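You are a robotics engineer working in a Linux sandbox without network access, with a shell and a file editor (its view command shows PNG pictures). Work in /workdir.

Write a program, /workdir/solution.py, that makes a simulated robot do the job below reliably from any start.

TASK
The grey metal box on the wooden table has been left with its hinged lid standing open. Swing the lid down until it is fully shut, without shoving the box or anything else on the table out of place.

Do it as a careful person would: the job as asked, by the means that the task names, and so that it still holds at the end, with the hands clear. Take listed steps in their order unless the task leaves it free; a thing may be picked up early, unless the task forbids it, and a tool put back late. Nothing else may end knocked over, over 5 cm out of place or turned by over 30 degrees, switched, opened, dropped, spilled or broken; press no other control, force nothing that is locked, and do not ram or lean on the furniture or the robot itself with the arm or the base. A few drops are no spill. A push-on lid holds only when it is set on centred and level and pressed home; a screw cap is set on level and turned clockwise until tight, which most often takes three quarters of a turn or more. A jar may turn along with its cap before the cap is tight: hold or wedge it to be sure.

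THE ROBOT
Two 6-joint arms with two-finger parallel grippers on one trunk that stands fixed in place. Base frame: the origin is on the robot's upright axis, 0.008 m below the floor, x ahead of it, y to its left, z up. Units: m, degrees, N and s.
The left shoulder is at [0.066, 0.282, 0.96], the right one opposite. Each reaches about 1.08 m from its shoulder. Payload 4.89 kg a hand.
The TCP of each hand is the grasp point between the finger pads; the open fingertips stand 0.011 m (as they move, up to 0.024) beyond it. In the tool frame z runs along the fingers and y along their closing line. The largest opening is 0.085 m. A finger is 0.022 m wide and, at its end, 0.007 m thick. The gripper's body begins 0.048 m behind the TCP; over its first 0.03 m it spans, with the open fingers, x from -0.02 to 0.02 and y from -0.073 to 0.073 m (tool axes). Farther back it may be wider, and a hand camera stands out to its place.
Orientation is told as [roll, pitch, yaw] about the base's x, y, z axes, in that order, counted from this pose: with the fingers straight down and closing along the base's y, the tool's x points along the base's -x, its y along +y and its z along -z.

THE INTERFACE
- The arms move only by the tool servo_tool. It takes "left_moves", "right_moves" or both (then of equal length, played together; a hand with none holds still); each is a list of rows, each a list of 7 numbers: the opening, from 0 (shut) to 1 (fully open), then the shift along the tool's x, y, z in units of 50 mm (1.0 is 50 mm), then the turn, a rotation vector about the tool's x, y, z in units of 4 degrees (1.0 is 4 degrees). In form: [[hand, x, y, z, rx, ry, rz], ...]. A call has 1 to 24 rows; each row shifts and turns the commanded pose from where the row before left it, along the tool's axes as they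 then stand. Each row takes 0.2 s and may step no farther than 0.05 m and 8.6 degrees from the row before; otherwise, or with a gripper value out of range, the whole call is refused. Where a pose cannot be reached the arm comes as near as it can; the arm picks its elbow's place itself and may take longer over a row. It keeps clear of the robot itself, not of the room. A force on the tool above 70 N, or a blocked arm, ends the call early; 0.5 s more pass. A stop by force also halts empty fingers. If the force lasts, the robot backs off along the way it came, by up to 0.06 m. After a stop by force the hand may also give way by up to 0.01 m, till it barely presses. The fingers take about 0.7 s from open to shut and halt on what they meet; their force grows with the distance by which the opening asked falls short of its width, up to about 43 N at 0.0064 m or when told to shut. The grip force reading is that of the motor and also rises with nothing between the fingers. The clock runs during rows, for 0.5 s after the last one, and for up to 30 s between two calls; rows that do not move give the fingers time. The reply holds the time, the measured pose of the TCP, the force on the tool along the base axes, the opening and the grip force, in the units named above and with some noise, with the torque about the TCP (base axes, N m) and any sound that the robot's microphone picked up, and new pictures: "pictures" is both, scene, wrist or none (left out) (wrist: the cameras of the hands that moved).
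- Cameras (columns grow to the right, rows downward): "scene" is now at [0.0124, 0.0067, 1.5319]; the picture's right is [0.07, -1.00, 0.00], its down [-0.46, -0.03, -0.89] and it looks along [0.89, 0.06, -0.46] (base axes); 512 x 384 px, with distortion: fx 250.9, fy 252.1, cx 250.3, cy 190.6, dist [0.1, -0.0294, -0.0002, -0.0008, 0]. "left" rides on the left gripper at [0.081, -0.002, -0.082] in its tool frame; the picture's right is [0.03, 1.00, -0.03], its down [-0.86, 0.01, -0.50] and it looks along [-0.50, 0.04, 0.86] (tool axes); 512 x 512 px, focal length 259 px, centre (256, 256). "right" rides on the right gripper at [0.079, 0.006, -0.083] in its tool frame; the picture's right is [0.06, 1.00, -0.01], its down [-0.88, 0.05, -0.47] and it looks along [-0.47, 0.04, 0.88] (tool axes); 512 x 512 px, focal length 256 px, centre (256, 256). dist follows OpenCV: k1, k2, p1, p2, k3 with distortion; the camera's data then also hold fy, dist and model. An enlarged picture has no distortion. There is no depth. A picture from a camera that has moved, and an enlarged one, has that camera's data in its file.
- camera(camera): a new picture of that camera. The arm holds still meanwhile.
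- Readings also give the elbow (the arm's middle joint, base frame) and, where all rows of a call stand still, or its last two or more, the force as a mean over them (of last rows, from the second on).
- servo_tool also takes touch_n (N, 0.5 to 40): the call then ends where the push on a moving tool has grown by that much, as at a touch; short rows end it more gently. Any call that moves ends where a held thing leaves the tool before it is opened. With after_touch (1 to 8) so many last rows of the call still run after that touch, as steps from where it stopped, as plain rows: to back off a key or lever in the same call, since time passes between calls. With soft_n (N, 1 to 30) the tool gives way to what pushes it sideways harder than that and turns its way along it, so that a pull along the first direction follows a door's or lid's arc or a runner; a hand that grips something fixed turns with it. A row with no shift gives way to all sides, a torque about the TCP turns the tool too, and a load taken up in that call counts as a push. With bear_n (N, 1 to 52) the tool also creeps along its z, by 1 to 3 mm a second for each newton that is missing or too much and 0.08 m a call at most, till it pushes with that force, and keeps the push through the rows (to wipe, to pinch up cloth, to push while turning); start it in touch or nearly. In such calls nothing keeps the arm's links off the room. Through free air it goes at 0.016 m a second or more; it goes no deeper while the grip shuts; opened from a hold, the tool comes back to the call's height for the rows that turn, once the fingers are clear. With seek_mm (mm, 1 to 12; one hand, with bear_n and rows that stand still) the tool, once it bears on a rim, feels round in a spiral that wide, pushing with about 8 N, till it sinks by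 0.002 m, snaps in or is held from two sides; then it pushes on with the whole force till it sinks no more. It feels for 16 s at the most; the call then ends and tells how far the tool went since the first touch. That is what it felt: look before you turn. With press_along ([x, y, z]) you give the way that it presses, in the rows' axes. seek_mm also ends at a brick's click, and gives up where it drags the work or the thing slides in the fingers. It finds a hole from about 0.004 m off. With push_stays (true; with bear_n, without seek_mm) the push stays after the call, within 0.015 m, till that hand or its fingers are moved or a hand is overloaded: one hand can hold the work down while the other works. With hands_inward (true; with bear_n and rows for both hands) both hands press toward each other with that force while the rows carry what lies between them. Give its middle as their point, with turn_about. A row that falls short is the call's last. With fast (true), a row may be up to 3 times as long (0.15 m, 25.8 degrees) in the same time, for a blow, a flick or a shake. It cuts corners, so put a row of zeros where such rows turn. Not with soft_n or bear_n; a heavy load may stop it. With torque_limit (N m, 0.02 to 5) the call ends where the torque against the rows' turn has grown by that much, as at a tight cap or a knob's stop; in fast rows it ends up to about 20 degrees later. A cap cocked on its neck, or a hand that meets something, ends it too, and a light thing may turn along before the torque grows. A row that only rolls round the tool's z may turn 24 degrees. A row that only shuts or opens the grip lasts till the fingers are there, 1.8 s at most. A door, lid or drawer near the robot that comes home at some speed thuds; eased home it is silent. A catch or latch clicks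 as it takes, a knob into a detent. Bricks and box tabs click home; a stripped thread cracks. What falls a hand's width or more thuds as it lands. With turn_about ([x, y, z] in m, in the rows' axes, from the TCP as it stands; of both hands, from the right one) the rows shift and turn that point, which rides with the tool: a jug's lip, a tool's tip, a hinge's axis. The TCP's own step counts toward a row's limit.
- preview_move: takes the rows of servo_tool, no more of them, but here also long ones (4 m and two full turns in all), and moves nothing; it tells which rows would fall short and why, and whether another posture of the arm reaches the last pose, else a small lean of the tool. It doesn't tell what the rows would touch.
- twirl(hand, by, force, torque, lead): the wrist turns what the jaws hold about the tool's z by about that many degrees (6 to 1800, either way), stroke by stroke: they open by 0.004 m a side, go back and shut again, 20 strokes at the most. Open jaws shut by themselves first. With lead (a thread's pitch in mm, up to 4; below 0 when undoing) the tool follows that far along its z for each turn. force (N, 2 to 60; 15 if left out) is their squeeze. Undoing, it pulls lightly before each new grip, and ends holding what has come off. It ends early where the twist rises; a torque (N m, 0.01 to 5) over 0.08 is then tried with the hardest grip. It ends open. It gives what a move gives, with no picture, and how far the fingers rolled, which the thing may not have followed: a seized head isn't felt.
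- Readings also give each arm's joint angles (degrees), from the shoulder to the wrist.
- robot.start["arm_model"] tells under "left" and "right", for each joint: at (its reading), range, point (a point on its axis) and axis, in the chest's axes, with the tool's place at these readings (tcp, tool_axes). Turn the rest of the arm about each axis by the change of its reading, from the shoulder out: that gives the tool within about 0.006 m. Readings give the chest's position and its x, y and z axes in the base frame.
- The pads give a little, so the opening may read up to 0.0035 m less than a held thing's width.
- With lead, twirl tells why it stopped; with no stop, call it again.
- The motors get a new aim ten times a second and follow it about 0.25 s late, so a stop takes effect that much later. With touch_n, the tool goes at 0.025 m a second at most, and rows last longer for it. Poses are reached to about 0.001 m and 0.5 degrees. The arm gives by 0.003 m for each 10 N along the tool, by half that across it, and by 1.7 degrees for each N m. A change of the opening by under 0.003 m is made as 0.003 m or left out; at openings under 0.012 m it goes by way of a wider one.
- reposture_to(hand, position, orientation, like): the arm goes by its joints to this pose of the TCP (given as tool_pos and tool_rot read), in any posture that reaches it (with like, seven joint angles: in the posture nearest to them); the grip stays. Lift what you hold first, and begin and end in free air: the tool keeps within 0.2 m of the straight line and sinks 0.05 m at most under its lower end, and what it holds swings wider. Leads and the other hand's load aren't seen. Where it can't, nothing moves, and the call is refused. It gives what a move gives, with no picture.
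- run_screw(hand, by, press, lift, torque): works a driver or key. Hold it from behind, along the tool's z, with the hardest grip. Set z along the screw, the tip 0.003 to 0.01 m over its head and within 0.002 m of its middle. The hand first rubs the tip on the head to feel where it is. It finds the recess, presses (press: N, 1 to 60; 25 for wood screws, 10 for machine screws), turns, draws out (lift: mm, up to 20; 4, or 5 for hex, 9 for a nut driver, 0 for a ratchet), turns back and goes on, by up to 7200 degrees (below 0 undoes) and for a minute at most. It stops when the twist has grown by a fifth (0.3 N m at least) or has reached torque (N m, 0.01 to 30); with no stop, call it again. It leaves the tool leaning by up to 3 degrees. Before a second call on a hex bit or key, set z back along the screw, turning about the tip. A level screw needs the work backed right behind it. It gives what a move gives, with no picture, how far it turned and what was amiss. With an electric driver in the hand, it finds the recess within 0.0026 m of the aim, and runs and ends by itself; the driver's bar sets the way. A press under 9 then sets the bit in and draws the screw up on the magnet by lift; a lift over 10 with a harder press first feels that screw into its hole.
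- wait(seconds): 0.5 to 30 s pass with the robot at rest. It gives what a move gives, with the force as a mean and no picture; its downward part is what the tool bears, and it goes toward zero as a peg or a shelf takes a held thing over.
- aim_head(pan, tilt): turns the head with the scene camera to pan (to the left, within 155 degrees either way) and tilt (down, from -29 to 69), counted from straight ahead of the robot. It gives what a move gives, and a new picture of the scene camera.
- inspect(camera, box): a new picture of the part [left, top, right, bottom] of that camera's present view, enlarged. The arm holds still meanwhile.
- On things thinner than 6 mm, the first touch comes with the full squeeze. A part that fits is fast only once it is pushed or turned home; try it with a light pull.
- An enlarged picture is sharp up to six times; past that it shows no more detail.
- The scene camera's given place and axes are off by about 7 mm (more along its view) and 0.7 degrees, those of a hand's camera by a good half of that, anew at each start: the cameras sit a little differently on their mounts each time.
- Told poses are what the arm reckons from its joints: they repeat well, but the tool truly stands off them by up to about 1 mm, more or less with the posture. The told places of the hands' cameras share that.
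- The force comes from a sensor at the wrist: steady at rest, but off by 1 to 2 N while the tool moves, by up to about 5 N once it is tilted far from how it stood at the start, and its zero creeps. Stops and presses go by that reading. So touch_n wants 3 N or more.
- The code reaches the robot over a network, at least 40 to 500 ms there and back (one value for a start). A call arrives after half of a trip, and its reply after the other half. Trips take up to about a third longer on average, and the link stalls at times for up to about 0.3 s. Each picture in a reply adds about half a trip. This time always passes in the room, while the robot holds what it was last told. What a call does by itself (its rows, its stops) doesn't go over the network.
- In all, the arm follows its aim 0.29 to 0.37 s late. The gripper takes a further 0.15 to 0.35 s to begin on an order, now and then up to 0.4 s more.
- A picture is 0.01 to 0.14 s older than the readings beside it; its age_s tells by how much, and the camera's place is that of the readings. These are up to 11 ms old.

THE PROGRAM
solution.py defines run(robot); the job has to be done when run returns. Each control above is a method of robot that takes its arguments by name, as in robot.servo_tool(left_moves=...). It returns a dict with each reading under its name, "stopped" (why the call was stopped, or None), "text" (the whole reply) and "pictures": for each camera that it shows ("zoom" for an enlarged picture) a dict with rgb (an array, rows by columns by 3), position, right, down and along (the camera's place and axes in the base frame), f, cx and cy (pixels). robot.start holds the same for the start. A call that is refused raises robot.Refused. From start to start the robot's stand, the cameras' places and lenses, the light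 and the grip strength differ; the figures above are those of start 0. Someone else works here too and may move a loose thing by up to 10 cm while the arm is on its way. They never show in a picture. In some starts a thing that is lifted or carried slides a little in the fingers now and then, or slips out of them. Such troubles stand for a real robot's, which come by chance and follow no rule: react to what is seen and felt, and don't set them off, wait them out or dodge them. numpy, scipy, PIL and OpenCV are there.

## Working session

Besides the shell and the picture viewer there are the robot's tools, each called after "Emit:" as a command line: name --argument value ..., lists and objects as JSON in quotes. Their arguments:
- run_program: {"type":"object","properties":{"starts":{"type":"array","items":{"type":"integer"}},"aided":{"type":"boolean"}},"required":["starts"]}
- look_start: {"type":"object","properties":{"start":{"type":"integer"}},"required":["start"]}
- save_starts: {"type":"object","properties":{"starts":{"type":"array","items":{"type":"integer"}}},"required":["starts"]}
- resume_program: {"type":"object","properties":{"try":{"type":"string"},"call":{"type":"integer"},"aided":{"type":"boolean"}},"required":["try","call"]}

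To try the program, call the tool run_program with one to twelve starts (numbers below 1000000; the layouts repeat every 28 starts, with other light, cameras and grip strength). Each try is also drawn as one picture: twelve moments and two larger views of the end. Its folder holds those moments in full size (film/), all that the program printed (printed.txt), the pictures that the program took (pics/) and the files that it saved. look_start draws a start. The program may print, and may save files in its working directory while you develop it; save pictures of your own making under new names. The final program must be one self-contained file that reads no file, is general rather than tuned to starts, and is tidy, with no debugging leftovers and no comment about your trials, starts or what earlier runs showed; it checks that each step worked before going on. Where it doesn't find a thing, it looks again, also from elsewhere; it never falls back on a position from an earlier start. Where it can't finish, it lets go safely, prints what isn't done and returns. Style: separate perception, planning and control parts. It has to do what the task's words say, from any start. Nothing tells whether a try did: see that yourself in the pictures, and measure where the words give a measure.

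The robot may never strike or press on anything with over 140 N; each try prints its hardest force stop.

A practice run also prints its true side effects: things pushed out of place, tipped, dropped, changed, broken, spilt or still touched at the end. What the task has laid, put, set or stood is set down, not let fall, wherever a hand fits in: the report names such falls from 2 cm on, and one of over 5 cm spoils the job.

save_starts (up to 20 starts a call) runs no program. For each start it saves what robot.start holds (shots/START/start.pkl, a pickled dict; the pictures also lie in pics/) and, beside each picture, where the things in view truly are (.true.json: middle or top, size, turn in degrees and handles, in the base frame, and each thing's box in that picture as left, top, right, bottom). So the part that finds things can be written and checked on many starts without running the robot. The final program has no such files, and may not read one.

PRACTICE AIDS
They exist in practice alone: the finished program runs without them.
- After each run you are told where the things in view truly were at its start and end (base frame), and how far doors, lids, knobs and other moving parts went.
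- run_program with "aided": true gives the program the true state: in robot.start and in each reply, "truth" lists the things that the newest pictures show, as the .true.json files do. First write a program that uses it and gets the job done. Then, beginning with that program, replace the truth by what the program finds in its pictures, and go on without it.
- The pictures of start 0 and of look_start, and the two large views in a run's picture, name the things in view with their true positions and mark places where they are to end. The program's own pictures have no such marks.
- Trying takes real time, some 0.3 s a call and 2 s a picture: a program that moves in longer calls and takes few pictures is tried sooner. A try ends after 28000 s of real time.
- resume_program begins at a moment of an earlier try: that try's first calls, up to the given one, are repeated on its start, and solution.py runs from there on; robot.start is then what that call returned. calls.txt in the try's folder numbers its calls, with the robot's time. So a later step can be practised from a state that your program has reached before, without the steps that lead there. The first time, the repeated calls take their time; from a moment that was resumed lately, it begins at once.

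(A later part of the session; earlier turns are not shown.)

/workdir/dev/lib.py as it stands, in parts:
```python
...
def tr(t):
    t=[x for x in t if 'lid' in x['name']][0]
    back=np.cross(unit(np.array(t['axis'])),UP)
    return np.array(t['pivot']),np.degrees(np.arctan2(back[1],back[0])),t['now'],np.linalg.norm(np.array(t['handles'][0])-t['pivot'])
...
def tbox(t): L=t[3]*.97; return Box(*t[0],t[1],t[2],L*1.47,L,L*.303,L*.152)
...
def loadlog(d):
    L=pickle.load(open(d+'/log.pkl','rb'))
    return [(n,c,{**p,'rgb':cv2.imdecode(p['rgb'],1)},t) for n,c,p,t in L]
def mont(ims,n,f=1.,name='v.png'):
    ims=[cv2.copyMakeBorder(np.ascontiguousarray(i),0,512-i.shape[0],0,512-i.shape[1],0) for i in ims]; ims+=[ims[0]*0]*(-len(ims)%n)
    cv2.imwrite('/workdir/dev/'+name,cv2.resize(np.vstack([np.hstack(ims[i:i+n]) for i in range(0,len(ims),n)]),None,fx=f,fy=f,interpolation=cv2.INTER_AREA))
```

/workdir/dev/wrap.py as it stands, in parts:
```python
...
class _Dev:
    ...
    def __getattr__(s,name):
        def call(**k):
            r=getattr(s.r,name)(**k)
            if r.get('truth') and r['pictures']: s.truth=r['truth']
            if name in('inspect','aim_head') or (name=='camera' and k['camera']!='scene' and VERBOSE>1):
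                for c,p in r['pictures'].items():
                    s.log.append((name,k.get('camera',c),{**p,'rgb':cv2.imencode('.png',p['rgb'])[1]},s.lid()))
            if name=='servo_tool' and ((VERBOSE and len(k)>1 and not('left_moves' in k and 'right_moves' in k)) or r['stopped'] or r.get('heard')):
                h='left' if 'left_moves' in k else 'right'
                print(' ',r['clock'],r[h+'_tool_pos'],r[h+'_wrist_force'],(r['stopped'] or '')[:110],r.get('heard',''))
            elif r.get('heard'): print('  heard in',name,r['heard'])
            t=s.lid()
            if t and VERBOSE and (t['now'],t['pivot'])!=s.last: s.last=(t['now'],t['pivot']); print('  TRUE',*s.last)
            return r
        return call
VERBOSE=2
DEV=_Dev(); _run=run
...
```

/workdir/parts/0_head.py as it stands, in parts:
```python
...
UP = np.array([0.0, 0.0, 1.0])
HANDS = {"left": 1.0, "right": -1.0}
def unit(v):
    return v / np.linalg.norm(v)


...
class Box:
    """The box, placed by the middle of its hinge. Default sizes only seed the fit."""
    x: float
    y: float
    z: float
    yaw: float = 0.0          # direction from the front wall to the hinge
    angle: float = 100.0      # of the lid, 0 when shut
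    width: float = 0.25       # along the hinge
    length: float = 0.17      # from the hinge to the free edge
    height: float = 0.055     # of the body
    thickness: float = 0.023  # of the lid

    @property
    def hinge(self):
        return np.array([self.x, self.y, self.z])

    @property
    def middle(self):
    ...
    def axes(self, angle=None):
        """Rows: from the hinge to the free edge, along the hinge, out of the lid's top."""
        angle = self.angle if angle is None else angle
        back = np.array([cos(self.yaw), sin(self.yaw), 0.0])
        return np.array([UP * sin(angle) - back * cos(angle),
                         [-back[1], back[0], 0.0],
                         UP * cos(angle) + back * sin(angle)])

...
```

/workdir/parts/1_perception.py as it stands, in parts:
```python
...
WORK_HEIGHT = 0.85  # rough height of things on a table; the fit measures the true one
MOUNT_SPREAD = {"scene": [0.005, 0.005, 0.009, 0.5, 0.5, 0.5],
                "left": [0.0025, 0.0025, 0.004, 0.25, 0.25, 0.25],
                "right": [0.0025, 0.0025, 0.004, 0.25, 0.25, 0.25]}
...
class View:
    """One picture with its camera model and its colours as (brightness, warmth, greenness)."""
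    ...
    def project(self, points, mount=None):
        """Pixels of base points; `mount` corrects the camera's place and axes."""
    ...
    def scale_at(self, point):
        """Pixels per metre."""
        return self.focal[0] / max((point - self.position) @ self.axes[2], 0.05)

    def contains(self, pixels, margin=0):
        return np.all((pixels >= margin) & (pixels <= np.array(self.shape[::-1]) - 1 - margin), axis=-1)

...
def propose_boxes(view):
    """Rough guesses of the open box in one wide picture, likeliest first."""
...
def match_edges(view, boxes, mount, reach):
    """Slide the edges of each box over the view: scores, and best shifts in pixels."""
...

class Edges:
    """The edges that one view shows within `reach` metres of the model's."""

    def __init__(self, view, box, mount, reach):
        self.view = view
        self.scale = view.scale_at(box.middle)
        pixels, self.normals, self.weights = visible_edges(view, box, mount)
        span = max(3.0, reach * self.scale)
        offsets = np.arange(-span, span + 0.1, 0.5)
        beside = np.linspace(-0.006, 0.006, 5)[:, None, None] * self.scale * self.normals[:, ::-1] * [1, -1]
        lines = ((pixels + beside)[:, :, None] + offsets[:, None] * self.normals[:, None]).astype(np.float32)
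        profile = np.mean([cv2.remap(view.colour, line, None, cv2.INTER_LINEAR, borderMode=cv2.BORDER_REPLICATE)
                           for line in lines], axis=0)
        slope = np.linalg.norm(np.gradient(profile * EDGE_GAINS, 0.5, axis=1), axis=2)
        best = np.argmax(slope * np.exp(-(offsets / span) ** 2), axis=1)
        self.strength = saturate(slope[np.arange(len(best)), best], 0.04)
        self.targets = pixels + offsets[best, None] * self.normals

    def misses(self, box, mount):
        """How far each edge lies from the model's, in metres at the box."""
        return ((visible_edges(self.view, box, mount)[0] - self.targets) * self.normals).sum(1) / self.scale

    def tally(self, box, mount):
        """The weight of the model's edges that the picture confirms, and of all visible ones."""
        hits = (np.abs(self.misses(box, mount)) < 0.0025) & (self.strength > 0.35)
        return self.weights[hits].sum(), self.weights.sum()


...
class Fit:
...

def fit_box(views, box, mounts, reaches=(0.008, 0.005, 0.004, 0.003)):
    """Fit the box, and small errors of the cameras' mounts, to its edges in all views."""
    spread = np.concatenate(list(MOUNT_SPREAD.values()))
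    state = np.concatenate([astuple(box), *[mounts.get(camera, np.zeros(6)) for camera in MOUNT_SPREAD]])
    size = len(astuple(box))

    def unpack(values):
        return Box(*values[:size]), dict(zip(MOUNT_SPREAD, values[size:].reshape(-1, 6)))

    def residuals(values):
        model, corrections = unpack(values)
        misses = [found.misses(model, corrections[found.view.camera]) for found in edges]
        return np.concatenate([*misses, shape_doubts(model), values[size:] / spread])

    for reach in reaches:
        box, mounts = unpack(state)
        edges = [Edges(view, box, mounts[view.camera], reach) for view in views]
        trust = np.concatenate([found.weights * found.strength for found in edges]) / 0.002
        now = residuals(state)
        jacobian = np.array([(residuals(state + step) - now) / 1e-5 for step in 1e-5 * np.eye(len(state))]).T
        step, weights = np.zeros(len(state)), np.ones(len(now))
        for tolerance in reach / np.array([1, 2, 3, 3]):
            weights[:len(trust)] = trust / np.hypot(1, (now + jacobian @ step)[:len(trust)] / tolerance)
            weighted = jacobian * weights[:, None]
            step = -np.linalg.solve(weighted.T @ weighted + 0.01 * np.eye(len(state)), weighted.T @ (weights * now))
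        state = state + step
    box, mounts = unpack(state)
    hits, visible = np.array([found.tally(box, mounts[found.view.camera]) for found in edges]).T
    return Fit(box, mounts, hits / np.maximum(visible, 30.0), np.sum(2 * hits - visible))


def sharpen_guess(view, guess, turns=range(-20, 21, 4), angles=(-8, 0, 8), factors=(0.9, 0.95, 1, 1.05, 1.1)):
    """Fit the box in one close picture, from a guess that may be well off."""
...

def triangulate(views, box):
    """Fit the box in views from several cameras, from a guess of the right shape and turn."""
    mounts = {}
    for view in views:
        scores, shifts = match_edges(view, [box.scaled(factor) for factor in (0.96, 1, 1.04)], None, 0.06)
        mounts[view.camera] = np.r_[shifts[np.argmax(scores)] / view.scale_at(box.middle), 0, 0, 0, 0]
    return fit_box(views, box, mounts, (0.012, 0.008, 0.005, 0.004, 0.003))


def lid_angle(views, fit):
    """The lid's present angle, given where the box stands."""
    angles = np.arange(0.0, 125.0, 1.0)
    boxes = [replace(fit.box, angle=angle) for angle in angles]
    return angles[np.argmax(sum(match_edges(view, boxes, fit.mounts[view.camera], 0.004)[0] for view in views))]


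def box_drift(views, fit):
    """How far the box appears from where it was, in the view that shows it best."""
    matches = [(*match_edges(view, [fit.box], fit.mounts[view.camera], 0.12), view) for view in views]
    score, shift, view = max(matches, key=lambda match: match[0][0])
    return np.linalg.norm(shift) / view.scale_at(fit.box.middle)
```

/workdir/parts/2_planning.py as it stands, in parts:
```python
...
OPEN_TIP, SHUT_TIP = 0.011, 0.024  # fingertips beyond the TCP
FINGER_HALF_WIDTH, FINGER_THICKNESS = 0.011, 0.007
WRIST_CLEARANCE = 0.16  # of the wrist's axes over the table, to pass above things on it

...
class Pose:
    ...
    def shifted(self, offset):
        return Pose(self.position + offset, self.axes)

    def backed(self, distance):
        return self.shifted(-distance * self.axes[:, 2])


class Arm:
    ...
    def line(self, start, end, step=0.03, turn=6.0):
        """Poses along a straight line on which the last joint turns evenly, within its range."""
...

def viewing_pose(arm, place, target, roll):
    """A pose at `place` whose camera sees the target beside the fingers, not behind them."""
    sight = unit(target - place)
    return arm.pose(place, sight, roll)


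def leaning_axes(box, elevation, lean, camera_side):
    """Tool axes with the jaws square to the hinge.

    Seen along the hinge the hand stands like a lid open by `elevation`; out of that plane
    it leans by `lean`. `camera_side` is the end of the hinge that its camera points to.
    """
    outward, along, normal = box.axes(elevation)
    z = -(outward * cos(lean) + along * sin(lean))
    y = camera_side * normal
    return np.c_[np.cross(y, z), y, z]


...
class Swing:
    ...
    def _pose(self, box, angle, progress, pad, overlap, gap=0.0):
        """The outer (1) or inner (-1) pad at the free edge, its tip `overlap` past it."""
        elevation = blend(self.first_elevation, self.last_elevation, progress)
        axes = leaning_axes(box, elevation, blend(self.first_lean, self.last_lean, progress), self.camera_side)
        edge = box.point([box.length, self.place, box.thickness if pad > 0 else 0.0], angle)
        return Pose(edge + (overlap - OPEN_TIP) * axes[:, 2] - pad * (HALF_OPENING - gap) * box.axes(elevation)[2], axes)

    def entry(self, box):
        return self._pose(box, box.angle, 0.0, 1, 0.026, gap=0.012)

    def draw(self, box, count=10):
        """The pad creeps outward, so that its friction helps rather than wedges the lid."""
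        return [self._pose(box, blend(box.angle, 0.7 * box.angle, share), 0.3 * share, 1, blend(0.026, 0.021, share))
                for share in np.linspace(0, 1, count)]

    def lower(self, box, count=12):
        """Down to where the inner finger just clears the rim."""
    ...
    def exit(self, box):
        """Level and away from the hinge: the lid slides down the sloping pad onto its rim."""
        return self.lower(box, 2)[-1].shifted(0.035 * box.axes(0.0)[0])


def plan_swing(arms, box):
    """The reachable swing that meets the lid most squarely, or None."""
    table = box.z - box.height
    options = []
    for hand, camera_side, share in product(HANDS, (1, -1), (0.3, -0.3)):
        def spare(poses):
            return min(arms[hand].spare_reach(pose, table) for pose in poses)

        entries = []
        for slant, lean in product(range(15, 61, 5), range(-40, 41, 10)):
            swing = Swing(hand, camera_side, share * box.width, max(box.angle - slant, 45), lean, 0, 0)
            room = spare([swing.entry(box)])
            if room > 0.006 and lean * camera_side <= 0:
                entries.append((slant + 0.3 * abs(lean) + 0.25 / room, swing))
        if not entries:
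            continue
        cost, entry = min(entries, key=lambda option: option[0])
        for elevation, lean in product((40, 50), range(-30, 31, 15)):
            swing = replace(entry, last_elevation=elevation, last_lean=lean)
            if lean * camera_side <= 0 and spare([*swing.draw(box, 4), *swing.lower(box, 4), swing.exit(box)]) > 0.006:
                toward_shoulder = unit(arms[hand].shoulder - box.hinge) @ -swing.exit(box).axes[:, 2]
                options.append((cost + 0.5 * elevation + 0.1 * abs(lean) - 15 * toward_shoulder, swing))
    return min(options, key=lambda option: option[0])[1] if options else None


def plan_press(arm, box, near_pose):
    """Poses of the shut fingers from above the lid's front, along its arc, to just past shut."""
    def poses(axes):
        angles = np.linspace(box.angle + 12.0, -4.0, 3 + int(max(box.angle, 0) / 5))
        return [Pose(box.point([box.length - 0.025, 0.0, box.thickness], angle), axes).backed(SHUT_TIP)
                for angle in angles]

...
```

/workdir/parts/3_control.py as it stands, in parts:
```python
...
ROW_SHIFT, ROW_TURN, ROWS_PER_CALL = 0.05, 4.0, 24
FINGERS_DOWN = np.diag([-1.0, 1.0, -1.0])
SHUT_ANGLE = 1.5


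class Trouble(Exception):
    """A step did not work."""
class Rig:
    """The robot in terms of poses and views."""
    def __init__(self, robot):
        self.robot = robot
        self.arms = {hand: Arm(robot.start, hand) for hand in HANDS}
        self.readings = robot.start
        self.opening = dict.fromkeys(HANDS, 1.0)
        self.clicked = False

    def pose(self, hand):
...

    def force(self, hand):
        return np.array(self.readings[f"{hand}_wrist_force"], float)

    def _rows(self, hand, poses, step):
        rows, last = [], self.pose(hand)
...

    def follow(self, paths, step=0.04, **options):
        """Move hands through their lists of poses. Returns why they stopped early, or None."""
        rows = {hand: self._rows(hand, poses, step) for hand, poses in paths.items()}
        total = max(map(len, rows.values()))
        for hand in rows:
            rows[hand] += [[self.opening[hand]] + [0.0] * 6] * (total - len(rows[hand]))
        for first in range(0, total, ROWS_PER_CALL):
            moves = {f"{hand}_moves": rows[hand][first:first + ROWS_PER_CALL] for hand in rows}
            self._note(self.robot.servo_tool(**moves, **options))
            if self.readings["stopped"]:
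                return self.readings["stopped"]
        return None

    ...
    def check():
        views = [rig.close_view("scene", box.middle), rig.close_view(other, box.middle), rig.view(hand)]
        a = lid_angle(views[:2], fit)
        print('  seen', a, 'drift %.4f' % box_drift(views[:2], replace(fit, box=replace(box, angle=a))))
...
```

View /workdir/dev/v.png

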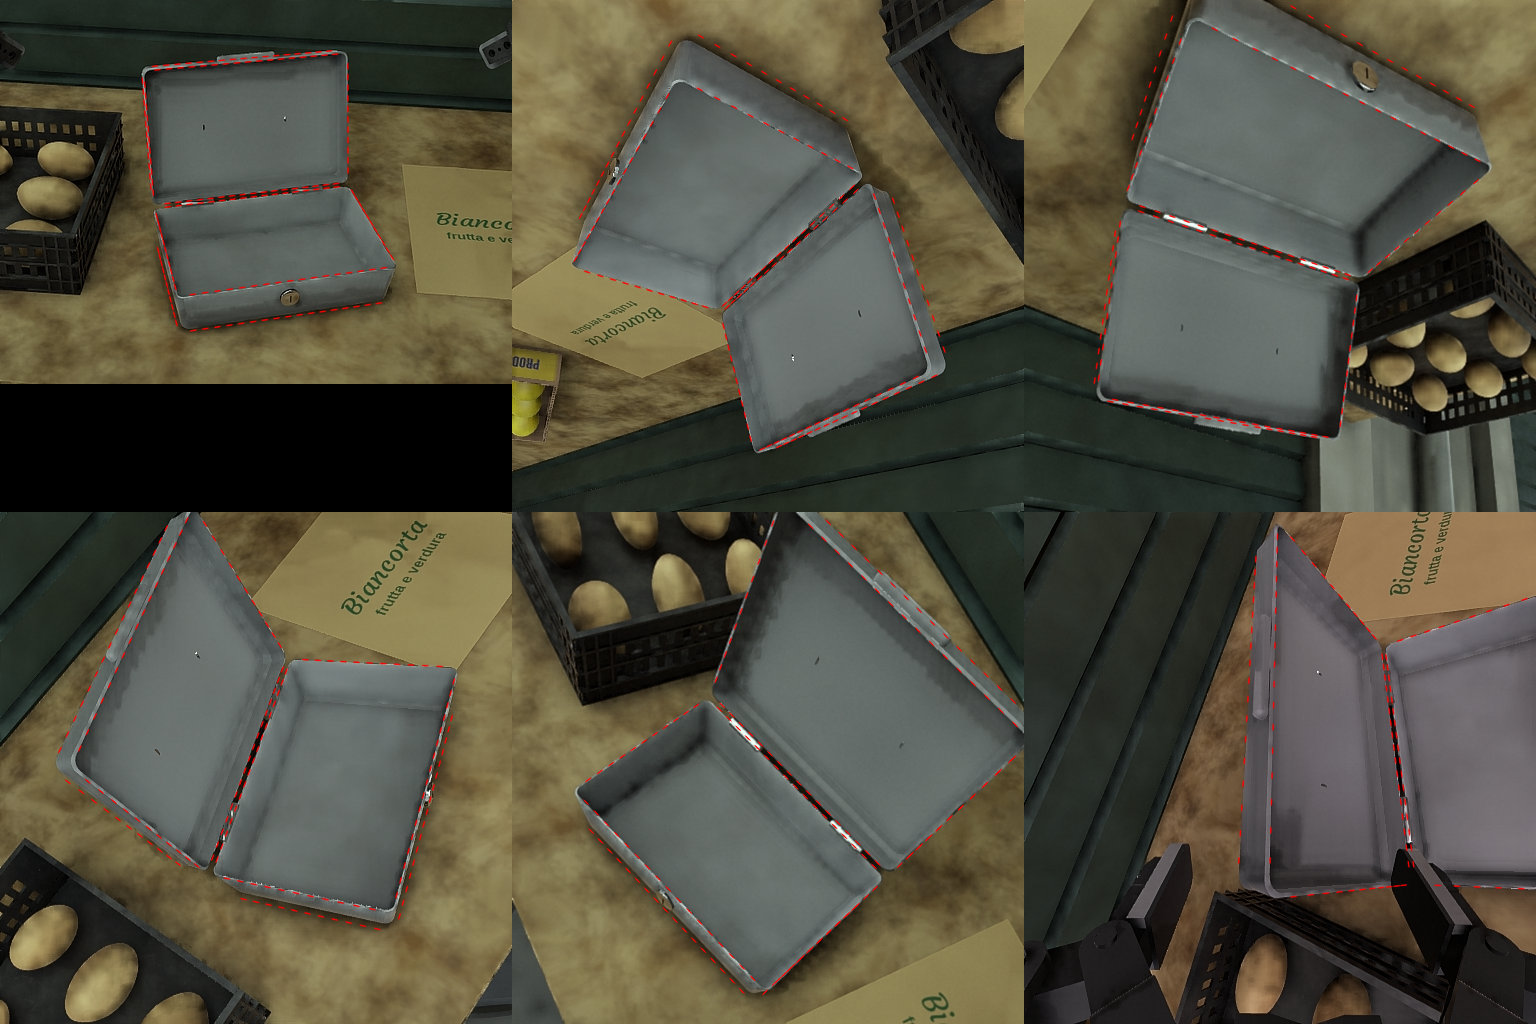

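```bash
cd /workdir; python - <<'E'
p='parts/0_head.py'; s=open(p).read()
s=s.replace("height: float = 0.055     # of the body","height: float = 0.048     # of the body's walls").replace("# of the lid\n","# of the lid's walls\n")
open(p,'w').write(s)

p='parts/1_perception.py'; s=open(p).read()
s=s.replace("[0.005, 0.005, 0.009,","[0.005, 0.005, 0.012,").replace("[0.0025, 0.0025, 0.004, 0.25, 0.25, 0.25]","[0.003, 0.003, 0.004, 0.25, 0.25, 0.25]")
s=s.replace('''def fit_box(views, box, mounts, reaches=(0.008, 0.005, 0.004, 0.003)):
    """Fit the box, and small errors of the cameras' mounts, to its edges in all views."""''','''def fit_box(views, box, mounts, slide=0.0):
    """Fit the box, and small errors of the cameras' mounts, to its edges in all views.

    The first search for edges may slide the model by up to `slide` metres in each view.
    """''')
s=s.replace('''    for reach in reaches:
        box, mounts = unpack(state)
        edges = [Edges(view, box, mounts[view.camera], reach) for view in views]
''','''    for reach, slack in ((0.008, slide), (0.006, slide / 2), (0.005, 0), (0.004, 0), (0.003, 0)):
        box, mounts = unpack(state)
        edges = [Edges(view, box, slid_mount(view, box, mounts[view.camera], slack), reach) for view in views]
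''')
s=s.replace('''class Edges:''','''def slid_mount(view, box, mount, reach):
    """The mount, shifted by up to `reach` so that the model lies on the box in this view."""
    if not reach:
        return mount
    _, shifts = match_edges(view, [box], mount, reach)
    return mount + np.r_[shifts[0] / view.scale_at(box.middle), 0, 0, 0, 0]


class Edges:''')
s=s[:s.index('def triangulate')]+'''def lid_angle(views, fit):
    """The lid's present angle, given where the box stands."""
    angles = np.arange(0.0, 125.0, 1.5)
    boxes = [replace(fit.box, angle=angle) for angle in angles]
    return angles[np.argmax(sum(match_edges(view, boxes, fit.mounts[view.camera], 0.006)[0] for view in views))]


def refit(views, fit):
    """Fit a box that was measured before in new views: its lid or its place may have changed."""
    return fit_box(views, replace(fit.box, angle=lid_angle(views, fit)), fit.mounts, slide=0.015)


def support_for(view, box, mounts):
    """The share of the model's edges that a view confirms, without moving the model."""
    hits, visible = Edges(view, box, mounts[view.camera], 0.004).tally(box, mounts[view.camera])
    return hits / visible


'''
s=s.replace("return self.weights[hits].sum(), self.weights.sum()","return self.weights[hits].sum(), max(self.weights.sum(), 30.0)").replace("hits / np.maximum(visible, 30.0)","hits / visible")
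open(p,'w').write(s)

p='parts/2_planning.py'; s=open(p).read()
s=s.replace('''WRIST_CLEARANCE''','''LID_CROWN = 0.007  # the lid's top stands this much proud of its walls
WRIST_CLEARANCE''',1)
s=s.replace("box.thickness if pad > 0 else 0.0","box.thickness + LID_CROWN if pad > 0 else 0.0").replace("0.0, box.thickness], angle), axes)","0.0, box.thickness + LID_CROWN], angle), axes)")
s=s.replace("0.25 / room","0.15 / room")
a=s.index('def viewing_pose'); b=s.index('def leaning_axes')
s=s[:a]+'''def viewing_pose(arm, hand, target, offset, roll):
    """The hand at `offset` from the target and pointing at it, both mirrored for the right hand."""
    offset = np.multiply(offset, [1, HANDS[hand], 1])
    return arm.pose(target + offset, unit(-offset), roll * HANDS[hand])


'''+s[b:]
open(p,'w').write(s)

p='parts/3_control.py'; s=open(p).read()
s=s[:s.index('    def follow(')].replace('''SHUT_ANGLE = 1.5
''','''HEAD_AIMS = ((0, 33), (25, 38), (-25, 38), (0, 55))  # pan, tilt
NEAR_VIEW, FAR_VIEW = (-0.26, 0.24, 0.35), (-0.38, 0.42, 0.36)  # of a hand, from the box
VIEW_ROLLS = (40, -120)  # views at two rolls cancel the error of a hand camera's mount
SHUT_ANGLE = 2.0  # the least opening that the cameras tell from none
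PRESS_ANGLE = 60.0  # a lid that is less open is pushed down from above
ATTEMPTS = 5
''').replace('''        self.clicked = False
''','''        self.clicked = False
''').replace('''    def force(self, hand):
        return np.array(self.readings[f"{hand}_wrist_force"], float)

''','')+'''    def _call(self, control, **arguments):
        reply = getattr(self.robot, control)(**arguments)
        self.readings = {**self.readings, **reply}
        self.clicked |= "click" in str(reply.get("heard", ""))
        return reply

    def follow(self, paths, step=0.04, **options):
        """Move hands through their lists of poses. Returns why they stopped early, or None."""
        rows = {hand: self._rows(hand, poses, step) for hand, poses in paths.items()}
        total = max(map(len, rows.values()))
        for hand in rows:
            rows[hand] += [[self.opening[hand]] + [0.0] * 6] * (total - len(rows[hand]))
        for first in range(0, total, ROWS_PER_CALL):
            moves = {f"{hand}_moves": rows[hand][first:first + ROWS_PER_CALL] for hand in rows}
            stopped = self._call("servo_tool", **moves, **options)["stopped"]
            if stopped:
                return stopped
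        return None

    def distance(self, hand, pose):
        return np.linalg.norm(self.pose(hand).position - pose.position)

    def travel(self, targets):
        """Move hands through free air, and check that they arrive."""
        stopped = self.follow({hand: self.arms[hand].line(self.pose(hand), pose) + [pose]
                               for hand, pose in targets.items()})
        for hand, pose in targets.items():
            if stopped or self.distance(hand, pose) > 0.015:
                raise Trouble(f"the {hand} hand did not get where it was sent ({stopped or 'it fell short'})")

    def feel_along(self, hand, poses, force, relief=np.zeros(3), tries=1):
        """Go slowly through the poses. At a touch, shift the rest by `relief` and go on.

        Returns the whole shift, or None where the way stayed blocked.
        """
        for touches in range(tries):
            if not self.follow({hand: poses}, step=0.008, touch_n=force):
                return touches * relief if self.distance(hand, poses[-1]) < 0.008 else None
            nearest = int(np.argmin([self.distance(hand, pose) for pose in poses]))
            poses = [pose.shifted(relief) for pose in poses[min(nearest + 1, len(poses) - 1):]]
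        return None

    def rest(self, seconds):
        self._call("wait", seconds=seconds)

    def aim_head(self, pan, tilt):
        return View("scene", self._call("aim_head", pan=pan, tilt=tilt)["pictures"]["scene"])

    def view(self, camera):
        return View(camera, self._call("camera", camera=camera)["pictures"][camera])

    def close_view(self, camera, point, radius=0.25):
        """An enlarged view round a point; the whole view where the point lies outside it."""
        wide = self.view(camera)
        pixel, half = wide.project(point), radius * wide.scale_at(point)
        if not wide.contains(pixel, 10):
            return wide
        corners = np.clip([pixel - half, pixel + half], 0, wide.shape[::-1]).astype(int)
        return View(camera, self._call("inspect", camera=camera, box=corners.ravel().tolist())["pictures"]["zoom"])


class LidCloser:
    """The steps of the job, each with its check."""

    def __init__(self, rig):
        self.rig = rig
        self.fit = None      # the latest measurement of the box
        self.views = []      # the pictures that it rests on
        self.at_box = None   # the hand that is at the box, if any

    def attempt(self):
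        self.survey(self.find())
        hand = self.swing_down() if self.fit.box.angle > PRESS_ANGLE else self.nearer_hand()
        self.press_home(hand)
        self.confirm_shut()

    def look_from(self, hands, target, offset, roll=VIEW_ROLLS[-1]):
        self.rig.travel({hand: viewing_pose(self.rig.arms[hand], hand, target, offset, roll) for hand in hands})

    def find(self):
        """Find the box with the head camera; failing that, with the hands out of its way."""
        for hands_aside, aims in ((False, HEAD_AIMS[:1]), (True, HEAD_AIMS)):
            if hands_aside:
                self.rig.travel({hand: Pose(arm.shoulder + [0.42, 0.05 * HANDS[hand], 0.3], FINGERS_DOWN)
                                 for hand, arm in self.rig.arms.items()})
            for pan, tilt in aims:
                box = self.recognise(propose_boxes(self.rig.aim_head(pan, tilt)))
                if box:
                    return box
        raise Trouble("the box was not found")

    def recognise(self, guesses):
        """Check in enlarged pictures where the box was last seen, then the guesses."""
        if self.fit:
            fit = refit([self.rig.close_view("scene", self.fit.box.middle)], self.fit)
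            if fit.support[0] > 0.85:
                return fit.box
        while guesses:
            place = guesses[0].middle
            view = self.rig.close_view("scene", place, 0.3)
            here = [guess for guess in guesses if np.linalg.norm(guess.middle - place) < 0.25]
            fit = max((sharpen_guess(view, guess) for guess in here[:4]), key=lambda fit: fit.evidence)
            if fit.support[0] > 0.75:
                return fit.box
            guesses = [guess for guess in guesses if guess not in here]
        return None

    def survey(self, box):
        """Measure the box from the head and from both hands."""
        views = []
        for roll in VIEW_ROLLS:
            self.look_from(HANDS, box.middle, NEAR_VIEW, roll)
            views += [self.rig.close_view(camera, box.middle) for camera in MOUNT_SPREAD]
        self.measure(views, fit_box(views[-3:], box, {}, slide=0.06))

    def measure(self, views, guess):
        fit = fit_box(views, guess.box, guess.mounts, slide=0.025)
        DEV.fit(fit)
        if fit.support.min() < 0.6 or fit.support.mean() < 0.75:
            raise Trouble("the pictures do not agree on where the box is")
        self.fit, self.views = fit, views

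    def nearer_hand(self):
        hand = "left" if self.fit.box.middle[1] > 0 else "right"
        self.look_from([other_hand(hand)], self.fit.box.middle, FAR_VIEW)
        return hand

    def watch(self, hand):
        """Views of the box from the head and from the hand that stands by."""
        return [self.rig.close_view(camera, self.fit.box.middle) for camera in ("scene", other_hand(hand))]

    def swing_down(self):
        """Lower the lid between the jaws and let it onto its rim. Returns the hand used."""
        rig = self.rig
        swing = plan_swing(rig.arms, self.fit.box)
        print(swing.hand, np.round(astuple(swing)[1:], 2))  # DEV
        if swing is None:
            raise Trouble("the lid's edge is out of reach")
        hand = swing.hand
        self.look_from([other_hand(hand)], self.fit.box.middle, FAR_VIEW)
        rig.travel({hand: swing.entry(self.fit.box).backed(0.16)})
        self.check_in_place(self.watch(hand), self.fit.box)
        self.at_box = hand
        rig.travel({hand: swing.entry(self.fit.box).backed(0.08)})
        self.measure(self.views + [rig.view(hand)] + self.watch(hand), self.fit)
        box = self.fit.box

        if rig.feel_along(hand, [swing.entry(box).backed(0.06), swing.entry(box)], 5) is None:
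            raise Trouble("the jaws did not get round the lid's edge")
        self.check_in_place(self.watch(hand), box)

        if rig.feel_along(hand, swing.draw(box), 8, 0.002 * UP, tries=6) is None:
            raise Trouble("the lid did not give way")
        views = self.watch(hand)
        drawn = replace(box, angle=lid_angle(views, self.fit))
        self.check_in_place(views, drawn)
        if drawn.angle > 0.7 * box.angle + 10:
            raise Trouble("the lid did not follow the hand")

        rig.clicked = False
        lift = rig.feel_along(hand, swing.lower(box), 8, 0.003 * UP, tries=4)
        if lift is None or rig.feel_along(hand, [swing.exit(box).shifted(lift)], 8, 0.003 * UP, tries=3) is None:
            raise Trouble("the hand met something while lowering the lid")
        rig.rest(0.5)
        self.back_off()
        return hand

    def check_in_place(self, views, box):
        print('  in place', round(box.angle), np.round([support_for(view, box, self.fit.mounts) for view in views], 2))  # DEV
        if max(support_for(view, box, self.fit.mounts) for view in views) < 0.55:
            raise Trouble("the box is no longer where it was measured")

    def press_home(self, hand):
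        """Press on the lid's front with shut fingers, harder as long as the catch has not clicked."""
        rig, box = self.rig, self.fit.box
        ajar = 0.0 if rig.clicked else 30.0 if box.angle > PRESS_ANGLE else box.angle
        poses = plan_press(rig.arms[hand], replace(box, angle=ajar), rig.pose(hand))
        if poses is None:
            raise Trouble("the lid's top is out of reach")
        rig.opening[hand] = 0.0
        rig.travel({hand: poses[0].shifted(0.05 * UP)})
        self.at_box = hand
        if not rig.follow({hand: poses}, step=0.005, touch_n=10):
            raise Trouble("the fingers did not meet the lid")
        for force in (22, 40):
            if not rig.clicked:
                rig.follow({hand: [poses[-1].shifted(-0.01 * UP)]}, step=0.002, touch_n=force)
        print('  press', rig.clicked, np.round(rig.pose(hand).backed(-SHUT_TIP).position[2] - box.z - box.thickness, 4))  # DEV
        self.back_off()

    def back_off(self):
        """Take the hand that is at the box back along its fingers, then up."""
        hand, self.at_box = self.at_box, None
        if hand:
            clear = self.rig.pose(hand).backed(0.05)
            self.rig.follow({hand: [clear, clear.shifted(0.06 * UP)]}, step=0.012)
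        self.rig.opening = dict.fromkeys(HANDS, 1.0)

    def confirm_shut(self):
        middle = replace(self.fit.box, angle=0.0).middle
        self.look_from(HANDS, self.fit.box.middle, NEAR_VIEW)
        fit = refit([self.rig.close_view(camera, middle) for camera in MOUNT_SPREAD], self.fit)
        DEV.fit(fit)
        if fit.support.mean() < 0.6:
            raise Trouble("the shut box was not seen clearly")
        if fit.box.angle > SHUT_ANGLE:
            raise Trouble(f"the lid is still open by {fit.box.angle:.0f} degrees")
        shift = np.linalg.norm((fit.box.hinge - self.fit.box.hinge)[:2])
        print(f"The lid is shut; the box is seen {1000 * shift:.0f} mm from where it stood.")


def other_hand(hand):
    return "right" if hand == "left" else "left"


def run(robot):
    closer = LidCloser(Rig(robot))
    for _ in range(ATTEMPTS):
        try:
            closer.attempt()
            return
        except (Trouble, robot.Refused) as trouble:
            print(f"Backing off: {trouble}.")
            closer.back_off()
    print("Not done: the lid could not be shut, or not be seen to be shut.")
'''
open(p,'w').write(s)
E
sed -i 's/^VERBOSE=2/VERBOSE=0/; s/ and VERBOSE>1)/)/' dev/wrap.py
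cat parts/*.py dev/wrap.py > solution.py; python -c "import solution"
```

```text
(no output)
```

Emit:
run_program --starts '[25,19,18,10,7,8,22,26]' --aided true

```text
start 25: the program ran to its end; ended at 246 s after 164 calls; force stops 0; side effects: none; picture: runs/011_start25/film.png
truly, at the start (base frame, m): cash box lid middle [1.025, -0.034, 0.948], turned to 105.0 degrees (shut 0.0, open 105.0)
truly, at the end (base frame, m): cash box lid middle [1.026, -0.035, 0.948], turned to 105.0 degrees (shut 0.0, open 105.0); potato middle [1.0, 0.227, 0.843], turned 0.0 degrees; potato middle [1.093, 0.219, 0.842], turned 3.0 degrees; potato middle [0.906, 0.233, 0.834], turned 178.0 degrees; cash box middle [0.891, -0.065, 0.833], turned -77.0 degrees; potato middle [1.012, 0.353, 0.84], turned 5.0 degrees; potato crate middle [1.011, 0.354, 0.85], turned -95.0 degrees; potato middle [0.919, 0.361, 0.842], turned 111.0 degrees; potato middle [1.103, 0.343, 0.834], turned 169.0 degrees
truly, parts that move: cash box lid turns from 0 (shut) to 105 (open) degrees: 105 at the start, 105 to 105 on the way, 105 at the end
8  1.  -1.4]
  41.9 [1.0147, 0.0415, 1.0072] [-2.0, -1.3, -0.3] stopped in row 11 (left hand): the force on the tool changed by as much as was asked; the commanded pose now l 
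Backing off: the jaws did not get round the lid's edge.
FIT [0.983, -0.042, 0.858, 12.127, 104.445, 0.271, 0.182, 0.051, 0.025] [0.91 0.8  0.98 0.91 0.9  1.  ] err [-4.   2.7 -5.4]
left [-1.    0.08 59.44 40.   40.   15.  ]
  in place 104 [0.95 0.9 ]
FIT [0.982, -0.042, 0.86, 12.232, 104.491, 0.268, 0.18, 0.05, 0.024] [0.92 0.85 0.99 0.92 0.9  1.   0.84 0.95 0.98] err [-2.4  2.2 -3.4]
  91.7 [1.0151, 0.0429, 1.0074] [-2.3, -0.9, 0.2] stopped in row 11 (left hand): the force on the tool changed by as much as was asked; the commanded pose now l 
Backing off: the jaws did not get round the lid's edge.
FIT [0.983, -0.042, 0.858, 12.054, 104.455, 0.27, 0.181, 0.051, 0.024] [0.94 0.8  0.99 0.94 0.93 1.  ] err [-3.2  2.8 -4.8]
left [-1.    0.08 59.45 40.   40.   15.  ]
  in place 104 [0.96 0.84]
FIT [0.98, -0.044, 0.862, 12.348, 104.831, 0.266, 0.179, 0.049, 0.024] [0.97 0.93 1.   0.98 0.92 1.   0.92 0.98 0.97] err [-0.6  1.1 -1.4]
  142.3 [1.0152, 0.0415, 1.007] [-1.9, -0.7, 0.9] stopped in row 11 (left hand): the force on the tool changed by as much as was asked; the commanded pose now l 
Backing off: the jaws did not get round the lid's edge.
FIT [0.983, -0.041, 0.857, 12.032, 104.423, 0.271, 0.182, 0.051, 0.025] [0.91 0.8  0.96 0.91 0.9  0.99] err [-4.1  2.7 -5.5]
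left [-1.    0.08 59.42 40.   40.   15.  ]
  in place 104 [0.95 0.89]
FIT [0.982, -0.043, 0.86, 12.195, 104.491, 0.268, 0.18, 0.05, 0.024] [0.92 0.86 0.98 0.91 0.9  1.   0.87 0.96 0.97] err [-2.4  2.  -3.3]
  192.2 [1.0151, 0.0436, 1.0075] [-1.7, -1.7, 0.6] stopped in row 11 (left hand): the force on the tool changed by as much as was asked; the commanded pose now l 
Backing off: the jaws did not get round the lid's edge.
FIT [0.984, -0.042, 0.858, 12.031, 104.37, 0.271, 0.182, 0.051, 0.025] [0.92 0.75 0.98 0.93 0.9  0.98] err [-4.2  2.6 -5.4]
left [-1.    0.08 59.37 40.   40.   15.  ]
  in place 104 [0.95 0.88]
FIT [0.981, -0.044, 0.861, 12.361, 104.768, 0.266, 0.18, 0.049, 0.024] [0.94 0.96 1.   0.93 0.92 1.   0.93 0.97 0.97] err [-1.2  0.9 -1.6]
  242.3 [1.0158, 0.0411, 1.0079] [-2.1, -1.7, 0.2] stopped in row 11 (left hand): the force on the tool changed by as much as was asked; the commanded pose now l 
Backing off: the jaws did not get round the lid's edge.
Not done: the lid could not be shut, or not be seen to be shut.

start 19: the program ran to its end; ended at 92 s after 55 calls; force stops 0; side effects: none; picture: runs/011_start19/film.png
truly, at the start (base frame, m): cash box lid middle [0.995, 0.043, 0.937], turned to 105.0 degrees (shut 0.0, open 105.0)
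truly, at the end (base frame, m): cash box lid middle [0.87, 0.053, 0.882], turned to -0.0 degrees (shut 0.0, open 105.0); potato middle [0.797, 0.47, 0.848], turned 63.0 degrees
truly, parts that move: cash box lid turns from 0 (shut) to 105 (open) degrees: 105 at the start, -0 to 105 on the way, -0 at the end
FIT [0.956, 0.047, 0.857, -4.2, 104.971, 0.239, 0.161, 0.044, 0.022] [0.98 0.99 0.95 0.98 0.97 1.  ] err [-1.5  0.5 -4.6]
left [-1.    0.07 59.97 10.   40.    0.  ]
  in place 105 [0.97 0.85]
FIT [0.955, 0.047, 0.858, -4.211, 105.172, 0.238, 0.161, 0.044, 0.022] [0.98 0.99 0.96 0.98 0.99 0.99 1.   0.96 0.99] err [-1.3  0.4 -4.2]
  in place 105 [0.97 0.92]
  in place 75 [0.97 0.99]
  68.1 [0.7979, 0.1304, 0.9082] [0.1, 0.3, 2.1]  click
  81.0 [0.8201, 0.0576, 0.9114] [-0.3, -0.5, 1.0] stopped in row 19 (left hand): the force on the tool changed by as much as was asked; the commanded pose now l 
  press True 0.0079
FIT [0.945, 0.052, 0.866, -4.275, 0.009, 0.235, 0.165, 0.046, 0.022] [0.99 0.88 0.84] err [8.3 4.3 4.2]
The lid is shut; the box is seen 11 mm from where it stood.

start 18: the program ran to its end; ended at 77 s after 55 calls; force stops 0; side effects: none; picture: runs/011_start18/film.png
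truly, at the start (base frame, m): cash box lid middle [1.025, -0.138, 0.945], turned to 105.0 degrees (shut 0.0, open 105.0)
truly, at the end (base frame, m): cash box lid middle [0.892, -0.122, 0.887], turned to -0.0 degrees (shut 0.0, open 105.0)
truly, parts that move: cash box lid turns from 0 (shut) to 105 (open) degrees: 105 at the start, -0 to 105 on the way, -0 at the end
FIT [0.981, -0.133, 0.864, -6.859, 104.635, 0.254, 0.171, 0.047, 0.023] [0.97 0.96 0.92 0.98 0.99 0.94] err [-0.3 -0.3 -1.3]
right [  1.    -0.08  64.64 -20.    40.     0.  ]
  in place 105 [0.97 0.94]
FIT [0.981, -0.133, 0.864, -6.838, 104.883, 0.254, 0.171, 0.047, 0.023] [0.97 0.97 0.92 0.98 0.99 0.94 1.   0.97 0.95] err [-0.1 -0.2 -1.2]
  in place 105 [0.97 0.93]
  in place 75 [0.98 0.94]
  55.1 [0.7992, -0.1881, 0.9135] [0.8, 0.6, -0.7]  click
  67.5 [0.8363, -0.1161, 0.9171] [-0.9, 0.2, 0.7] stopped in row 21 (right hand): the force on the tool changed by as much as was asked; the commanded pose now  
  press True 0.0063
FIT [0.975, -0.138, 0.862, -6.707, 0.031, 0.257, 0.175, 0.048, 0.024] [1.   0.76 0.92] err [ 5.  -5.6 -3.3]
The lid is shut; the box is seen 7 mm from where it stood.

start 10: the program ran to its end; ended at 71 s after 55 calls; force stops 0; side effects: none; picture: runs/011_start10/film.png
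truly, at the start (base frame, m): cash box lid middle [0.969, -0.068, 0.928], turned to 105.0 degrees (shut 0.0, open 105.0)
truly, at the end (base frame, m): cash box lid middle [0.837, -0.079, 0.87], turned to -0.0 degrees (shut 0.0, open 105.0); potato middle [0.809, 0.259, 0.823], turned 155.0 degrees
truly, parts that move: cash box lid turns from 0 (shut) to 105 (open) degrees: 105 at the start, -0 to 105 on the way, -0 at the end
FIT [0.927, -0.071, 0.846, 4.832, 104.551, 0.251, 0.17, 0.047, 0.023] [0.96 0.98 0.97 0.96 0.96 0.99] err [-1.8 -0.4 -2.1]
right [ 1.   -0.08 64.55  0.   40.    0.  ]
  in place 105 [0.97 0.85]
FIT [0.927, -0.071, 0.846, 4.816, 104.767, 0.25, 0.169, 0.047, 0.023] [0.98 0.98 0.98 0.99 0.96 0.98 1.   0.97 0.99] err [-1.5 -0.3 -1.8]
  in place 105 [0.96 0.91]
  in place 75 [0.94 0.89]
  50.8 [0.7609, -0.1611, 0.8961] [2.2, 1.4, 1.3]  click
  62.6 [0.7835, -0.0826, 0.9007] [-1.1, -0.2, 2.1] stopped in row 20 (right hand): the force on the tool changed by as much as was asked; the commanded pose now  
  press True 0.0076
FIT [0.923, -0.065, 0.844, 4.584, -0.02, 0.255, 0.177, 0.049, 0.024] [0.99 0.9  0.83] err [ 1.9  6.1 -3.6]
The lid is shut; the box is seen 7 mm from where it stood.

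start 7: the program ran to its end; ended at 64 s after 55 calls; force stops 0; side effects: none; picture: runs/011_start7/film.png
truly, at the start (base frame, m): cash box lid middle [0.943, 0.107, 0.935], turned to 105.0 degrees (shut 0.0, open 105.0)
truly, at the end (base frame, m): cash box lid middle [0.869, 0.002, 0.879], turned to -0.0 degrees (shut 0.0, open 105.0); potato middle [0.782, 0.316, 0.834], turned 157.0 degrees
truly, parts that move: cash box lid turns from 0 (shut) to 105 (open) degrees: 105 at the start, -0 to 105 on the way, -0 at the end
FIT [0.92, 0.071, 0.856, 54.823, 104.803, 0.24, 0.164, 0.044, 0.022] [0.96 1.   1.   0.96 1.   0.98] err [-0.6 -1.7 -1.5]
left [-1.00e+00  7.00e-02  8.98e+01  1.00e+01  4.00e+01  3.00e+01]
  in place 105 [0.99 0.96]
FIT [0.92, 0.071, 0.856, 54.746, 104.907, 0.24, 0.164, 0.044, 0.022] [0.96 1.   1.   0.96 1.   0.97 0.97 0.99 1.  ] err [-0.5 -1.9 -1.6]
  in place 105 [0.99 0.98]
  in place 75 [0.96 0.96]
  45.1 [0.7673, -0.0243, 0.9094] [-0.8, 0.7, -0.8]  click
  56.5 [0.836, -0.0399, 0.9091] [-0.4, -0.4, 1.0] stopped in row 19 (left hand): the force on the tool changed by as much as was asked; the commanded pose now l 
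  press True 0.0067
FIT [0.91, 0.078, 0.858, 54.741, 0.096, 0.243, 0.163, 0.046, 0.022] [0.98 0.82 0.71] err [-0.3 10.6  0.2]
The lid is shut; the box is seen 12 mm from where it stood.

start 8: the program ran to its end; ended at 74 s after 56 calls; force stops 0; side effects: none; picture: runs/011_start8/film.png
truly, at the start (base frame, m): cash box lid middle [0.956, 0.098, 0.929], turned to 105.0 degrees (shut 0.0, open 105.0)
truly, at the end (base frame, m): cash box lid middle [0.883, -0.009, 0.873], turned to -0.0 degrees (shut 0.0, open 105.0); potato middle [0.832, 0.368, 0.827], turned 141.0 degrees
truly, parts that move: cash box lid turns from 0 (shut) to 105 (open) degrees: 105 at the start, -0 to 105 on the way, -0 at the end
FIT [0.933, 0.063, 0.849, 56.159, 104.743, 0.243, 0.166, 0.045, 0.022] [0.98 0.99 0.98 0.98 0.99 0.99] err [-1.1 -0.2 -2.3]
left [-1.000e+00  7.000e-02  8.974e+01  1.000e+01  4.000e+01  3.000e+01]
  in place 105 [0.97 0.95]
FIT [0.933, 0.063, 0.849, 56.122, 104.838, 0.242, 0.166, 0.044, 0.022] [0.98 1.   0.98 0.98 0.99 1.   0.99 0.98 1.  ] err [-0.9 -0.1 -1.9]
  in place 105 [0.97 0.98]
  in place 75 [0.95 0.94]
  47.3 [0.78, -0.0381, 0.9016] [1.0, -2.2, -1.8]  click
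  63.8 [0.8476, -0.0491, 0.9045] [1.6, -0.1, 1.0] stopped in row 21 (left hand): the force on the tool changed by as much as was asked; the commanded pose now l 
  press True 0.0104
FIT [0.928, 0.065, 0.863, 55.929, 0.183, 0.233, 0.163, 0.046, 0.022] [0.97 0.93 0.84] err [ 0.1  4.6 12.1]
The lid is shut; the box is seen 5 mm from where it stood.

start 22: the program ran to its end; ended at 86 s after 55 calls; force stops 0; side effects: none; picture: runs/011_start22/film.png
truly, at the start (base frame, m): cash box lid middle [0.975, 0.024, 0.941], turned to 105.0 degrees (shut 0.0, open 105.0)
truly, at the end (base frame, m): cash box lid middle [0.843, -0.033, 0.879], turned to -0.0 degrees (shut 0.0, open 105.0)
truly, parts that move: cash box lid turns from 0 (shut) to 105 (open) degrees: 105 at the start, -0 to 105 on the way, -0 at the end
FIT [0.932, 0.003, 0.854, 23.732, 104.417, 0.268, 0.183, 0.049, 0.025] [0.98 0.96 1.   0.98 1.   0.98] err [-0.5 -1.9 -1.2]
left [-1.000e+00  8.000e-02  8.942e+01  3.000e+01  4.000e+01  1.500e+01]
  in place 104 [0.98 0.95]
FIT [0.932, 0.003, 0.854, 23.672, 104.784, 0.269, 0.183, 0.049, 0.025] [0.98 0.95 1.   0.98 1.   0.98 0.98 0.98 0.99] err [-0.3 -2.  -1.3]
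  in place 105 [0.98 0.95]
  in place 57 [0.99 0.9 ]
  62.3 [0.7297, 0.0014, 0.9057] [0.6, 1.4, -3.9]  click
  74.7 [0.783, -0.0626, 0.9102] [-0.5, 0.5, 1.1] stopped in row 20 (left hand): the force on the tool changed by as much as was asked; the commanded pose now l 
  press True 0.0079
FIT [0.926, 0.005, 0.843, 23.257, 0.003, 0.282, 0.186, 0.052, 0.025] [0.85 0.86 0.66] err [  4.5   2.4 -12.4]
The lid is shut; the box is seen 6 mm from where it stood.

start 26: the program ran to its end; ended at 151 s after 131 calls; force stops 0; side effects: none; picture: runs/011_start26/film.png
truly, at the start (base frame, m): cash box lid middle [0.957, -0.106, 0.944], turned to 105.0 degrees (shut 0.0, open 105.0)
truly, at the end (base frame, m): cash box lid middle [0.861, -0.007, 0.884], turned to -0.0 degrees (shut 0.0, open 105.0); potato middle [0.821, 0.342, 0.843], turned 62.0 degrees
truly, parts that move: cash box lid turns from 0 (shut) to 105 (open) degrees: 105 at the start, -0 to 105 on the way, -0 at the end
FIT [0.926, -0.074, 0.858, -45.963, 113.375, 0.26, 0.175, 0.047, 0.024] [0.82 0.99 0.89 0.83 0.91 0.88] err [-1.3 -0.5 -2.5]
right [ 1.000e+00 -8.000e-02  9.837e+01 -2.000e+01  4.000e+01 -1.500e+01]
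  in place 113 [0.81 0.88]
FIT [0.925, -0.074, 0.859, -45.947, 113.721, 0.26, 0.175, 0.047, 0.024] [0.81 1.   0.89 0.83 0.9  0.87 0.82 0.82 0.99] err [-0.9 -0.6 -2.2]
  in place 114 [0.8  0.94]
  in place 80 [0.96 0.97]
  49.7 [0.7466, 0.0002, 0.9108] [-2.9, 4.2, -3.8]  click
  61.3 [0.8187, 0.0299, 0.915] [0.5, 0.5, 1.0] stopped in row 20 (right hand): the force on the tool changed by as much as was asked; the commanded pose now  
  press True 0.009
FIT [0.927, -0.072, 0.878, -45.94, 84.005, 0.258, 0.173, 0.049, 0.023] [0.69 0.74 0.81] err [-0.5  1.7 17. ]
Backing off: the lid is still open by 84 degrees.
FIT [0.942, -0.062, 0.845, -46.017, 0.021, 0.263, 0.18, 0.05, 0.025] [0.66 0.77 0.93 0.66 0.49 0.85] err [ -4.1  19.5 -16. ]
Backing off: the pictures do not agree on where the box is.
FIT [0.937, -0.076, 0.818, -46.013, 0.046, 0.279, 0.19, 0.054, 0.026] [0.64 0.62 0.64 0.65 0.63 0.8 ] err [-11.1   6.5 -43.4]
Backing off: the pictures do not agree on where the box is.
FIT [0.937, -0.077, 0.818, -46.011, 0.018, 0.279, 0.19, 0.054, 0.026] [0.65 0.61 0.6  0.67 0.64 0.81] err [-11.3   6.4 -43.1]
Backing off: the pictures do not agree on where the box is.
FIT [0.937, -0.076, 0.818, -45.938, 0.026, 0.279, 0.19, 0.054, 0.026] [0.63 0.6  0.65 0.65 0.65 0.79] err [-11.1   6.5 -43.2]
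Backing off: the pictures do not agree on where the box is.
Not done: the lid could not be shut, or not be seen to be shut.
```

```bash
cd /workdir/dev; python - <<'E'
from lib import *
L=loadlog('/workdir/runs/011_start25'); b=tbox(tr([L[0][3]]))
R=leaning_axes(b,59.44,40,-1); p=np.array([1.0147,.0415,1.0072])
for x in(-.011,.011):
  for y in(-.0495,-.0425,.0425,.0495): print(x,y,(p+R@[x,y,.011]-b.hinge)@b.axes().T)
print('body',[(p+R@[x,.073,-.048]-b.hinge)@b.axes().T for x in(-.02,.02)], b)
print([(i,l[1]) for i,l in enumerate(L[:24])])
M=loadlog('/workdir/runs/011_start26'); print([(i,l[0][0],l[1],l[3]['now']) for i,l in enumerate(M[:36])])
K=loadlog('/workdir/runs/010_start25')
mont([K[i][2]['rgb'][...,::-1] for i in (16,18,19)]+[M[i][2]['rgb'][...,::-1] for i in (25,27,29)],3)
E
```

```text
-0.011 -0.0495 [0.177 0.078 0.059]
-0.011 -0.0425 [0.172 0.078 0.055]
-0.011 0.0425 [ 0.112  0.078 -0.005]
-0.011 0.0495 [ 0.107  0.078 -0.01 ]
0.011 -0.0495 [0.187 0.061 0.049]
0.011 -0.0425 [0.182 0.061 0.044]
0.011 0.0425 [ 0.122  0.061 -0.015]
0.011 0.0495 [ 0.117  0.061 -0.02 ]
body [array([ 0.118,  0.123, -0.055]), array([ 0.136,  0.092, -0.073])] Box(x=np.float64(0.98), y=np.float64(-0.045), z=np.float64(0.863), yaw=np.float64(12.65255650055797), angle=105.0, width=np.float64(0.26224157938328535), length=np.float64(0.17839563223352745), height=np.float64(0.054053876566758814), thickness=np.float64(0.02711613609949617))
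[(0, 'scene'), (1, 'scene'), (2, 'scene'), (3, 'left'), (4, 'left'), (5, 'right'), (6, 'right'), (7, 'scene'), (8, 'left'), (9, 'left'), (10, 'right'), (11, 'right'), (12, 'scene'), (13, 'right'), (14, 'right'), (15, 'left'), (16, 'scene'), (17, 'right'), (18, 'right'), (19, 'scene'), (20, 'scene'), (21, 'scene'), (22, 'left'), (23, 'left')]
[(0, 'a', 'scene', 105.0), (1, 'i', 'scene', 105.0), (2, 'i', 'scene', 105.0), (3, 'c', 'left', 105.0), (4, 'i', 'left', 105.0), (5, 'c', 'right', 105.0), (6, 'i', 'right', 105.0), (7, 'i', 'scene', 105.0), (8, 'c', 'left', 105.0), (9, 'i', 'left', 105.0), (10, 'c', 'right', 105.0), (11, 'i', 'right', 105.0), (12, 'i', 'scene', 105.0), (13, 'c', 'left', 105.0), (14, 'i', 'left', 105.0), (15, 'c', 'right', 105.0), (16, 'i', 'scene', 105.0), (17, 'c', 'left', 105.0), (18, 'i', 'left', 105.0), (19, 'i', 'scene', 105.0), (20, 'c', 'left', 105.0), (21, 'i', 'left', 105.0), (22, 'i', 'scene', 79.8), (23, 'c', 'left', 79.9), (24, 'i', 'left', 79.9), (25, 'i', 'scene', -0.0), (26, 'c', 'left', -0.0), (27, 'i', 'left', -0.0), (28, 'c', 'right', -0.0), (29, 'i', 'right', -0.0), (30, 'a', 'scene', -0.0), (31, 'i', 'scene', -0.0), (32, 'i', 'scene', -0.0), (33, 'c', 'left', -0.0), (34, 'i', 'left', -0.0), (35, 'c', 'right', -0.0)]
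```

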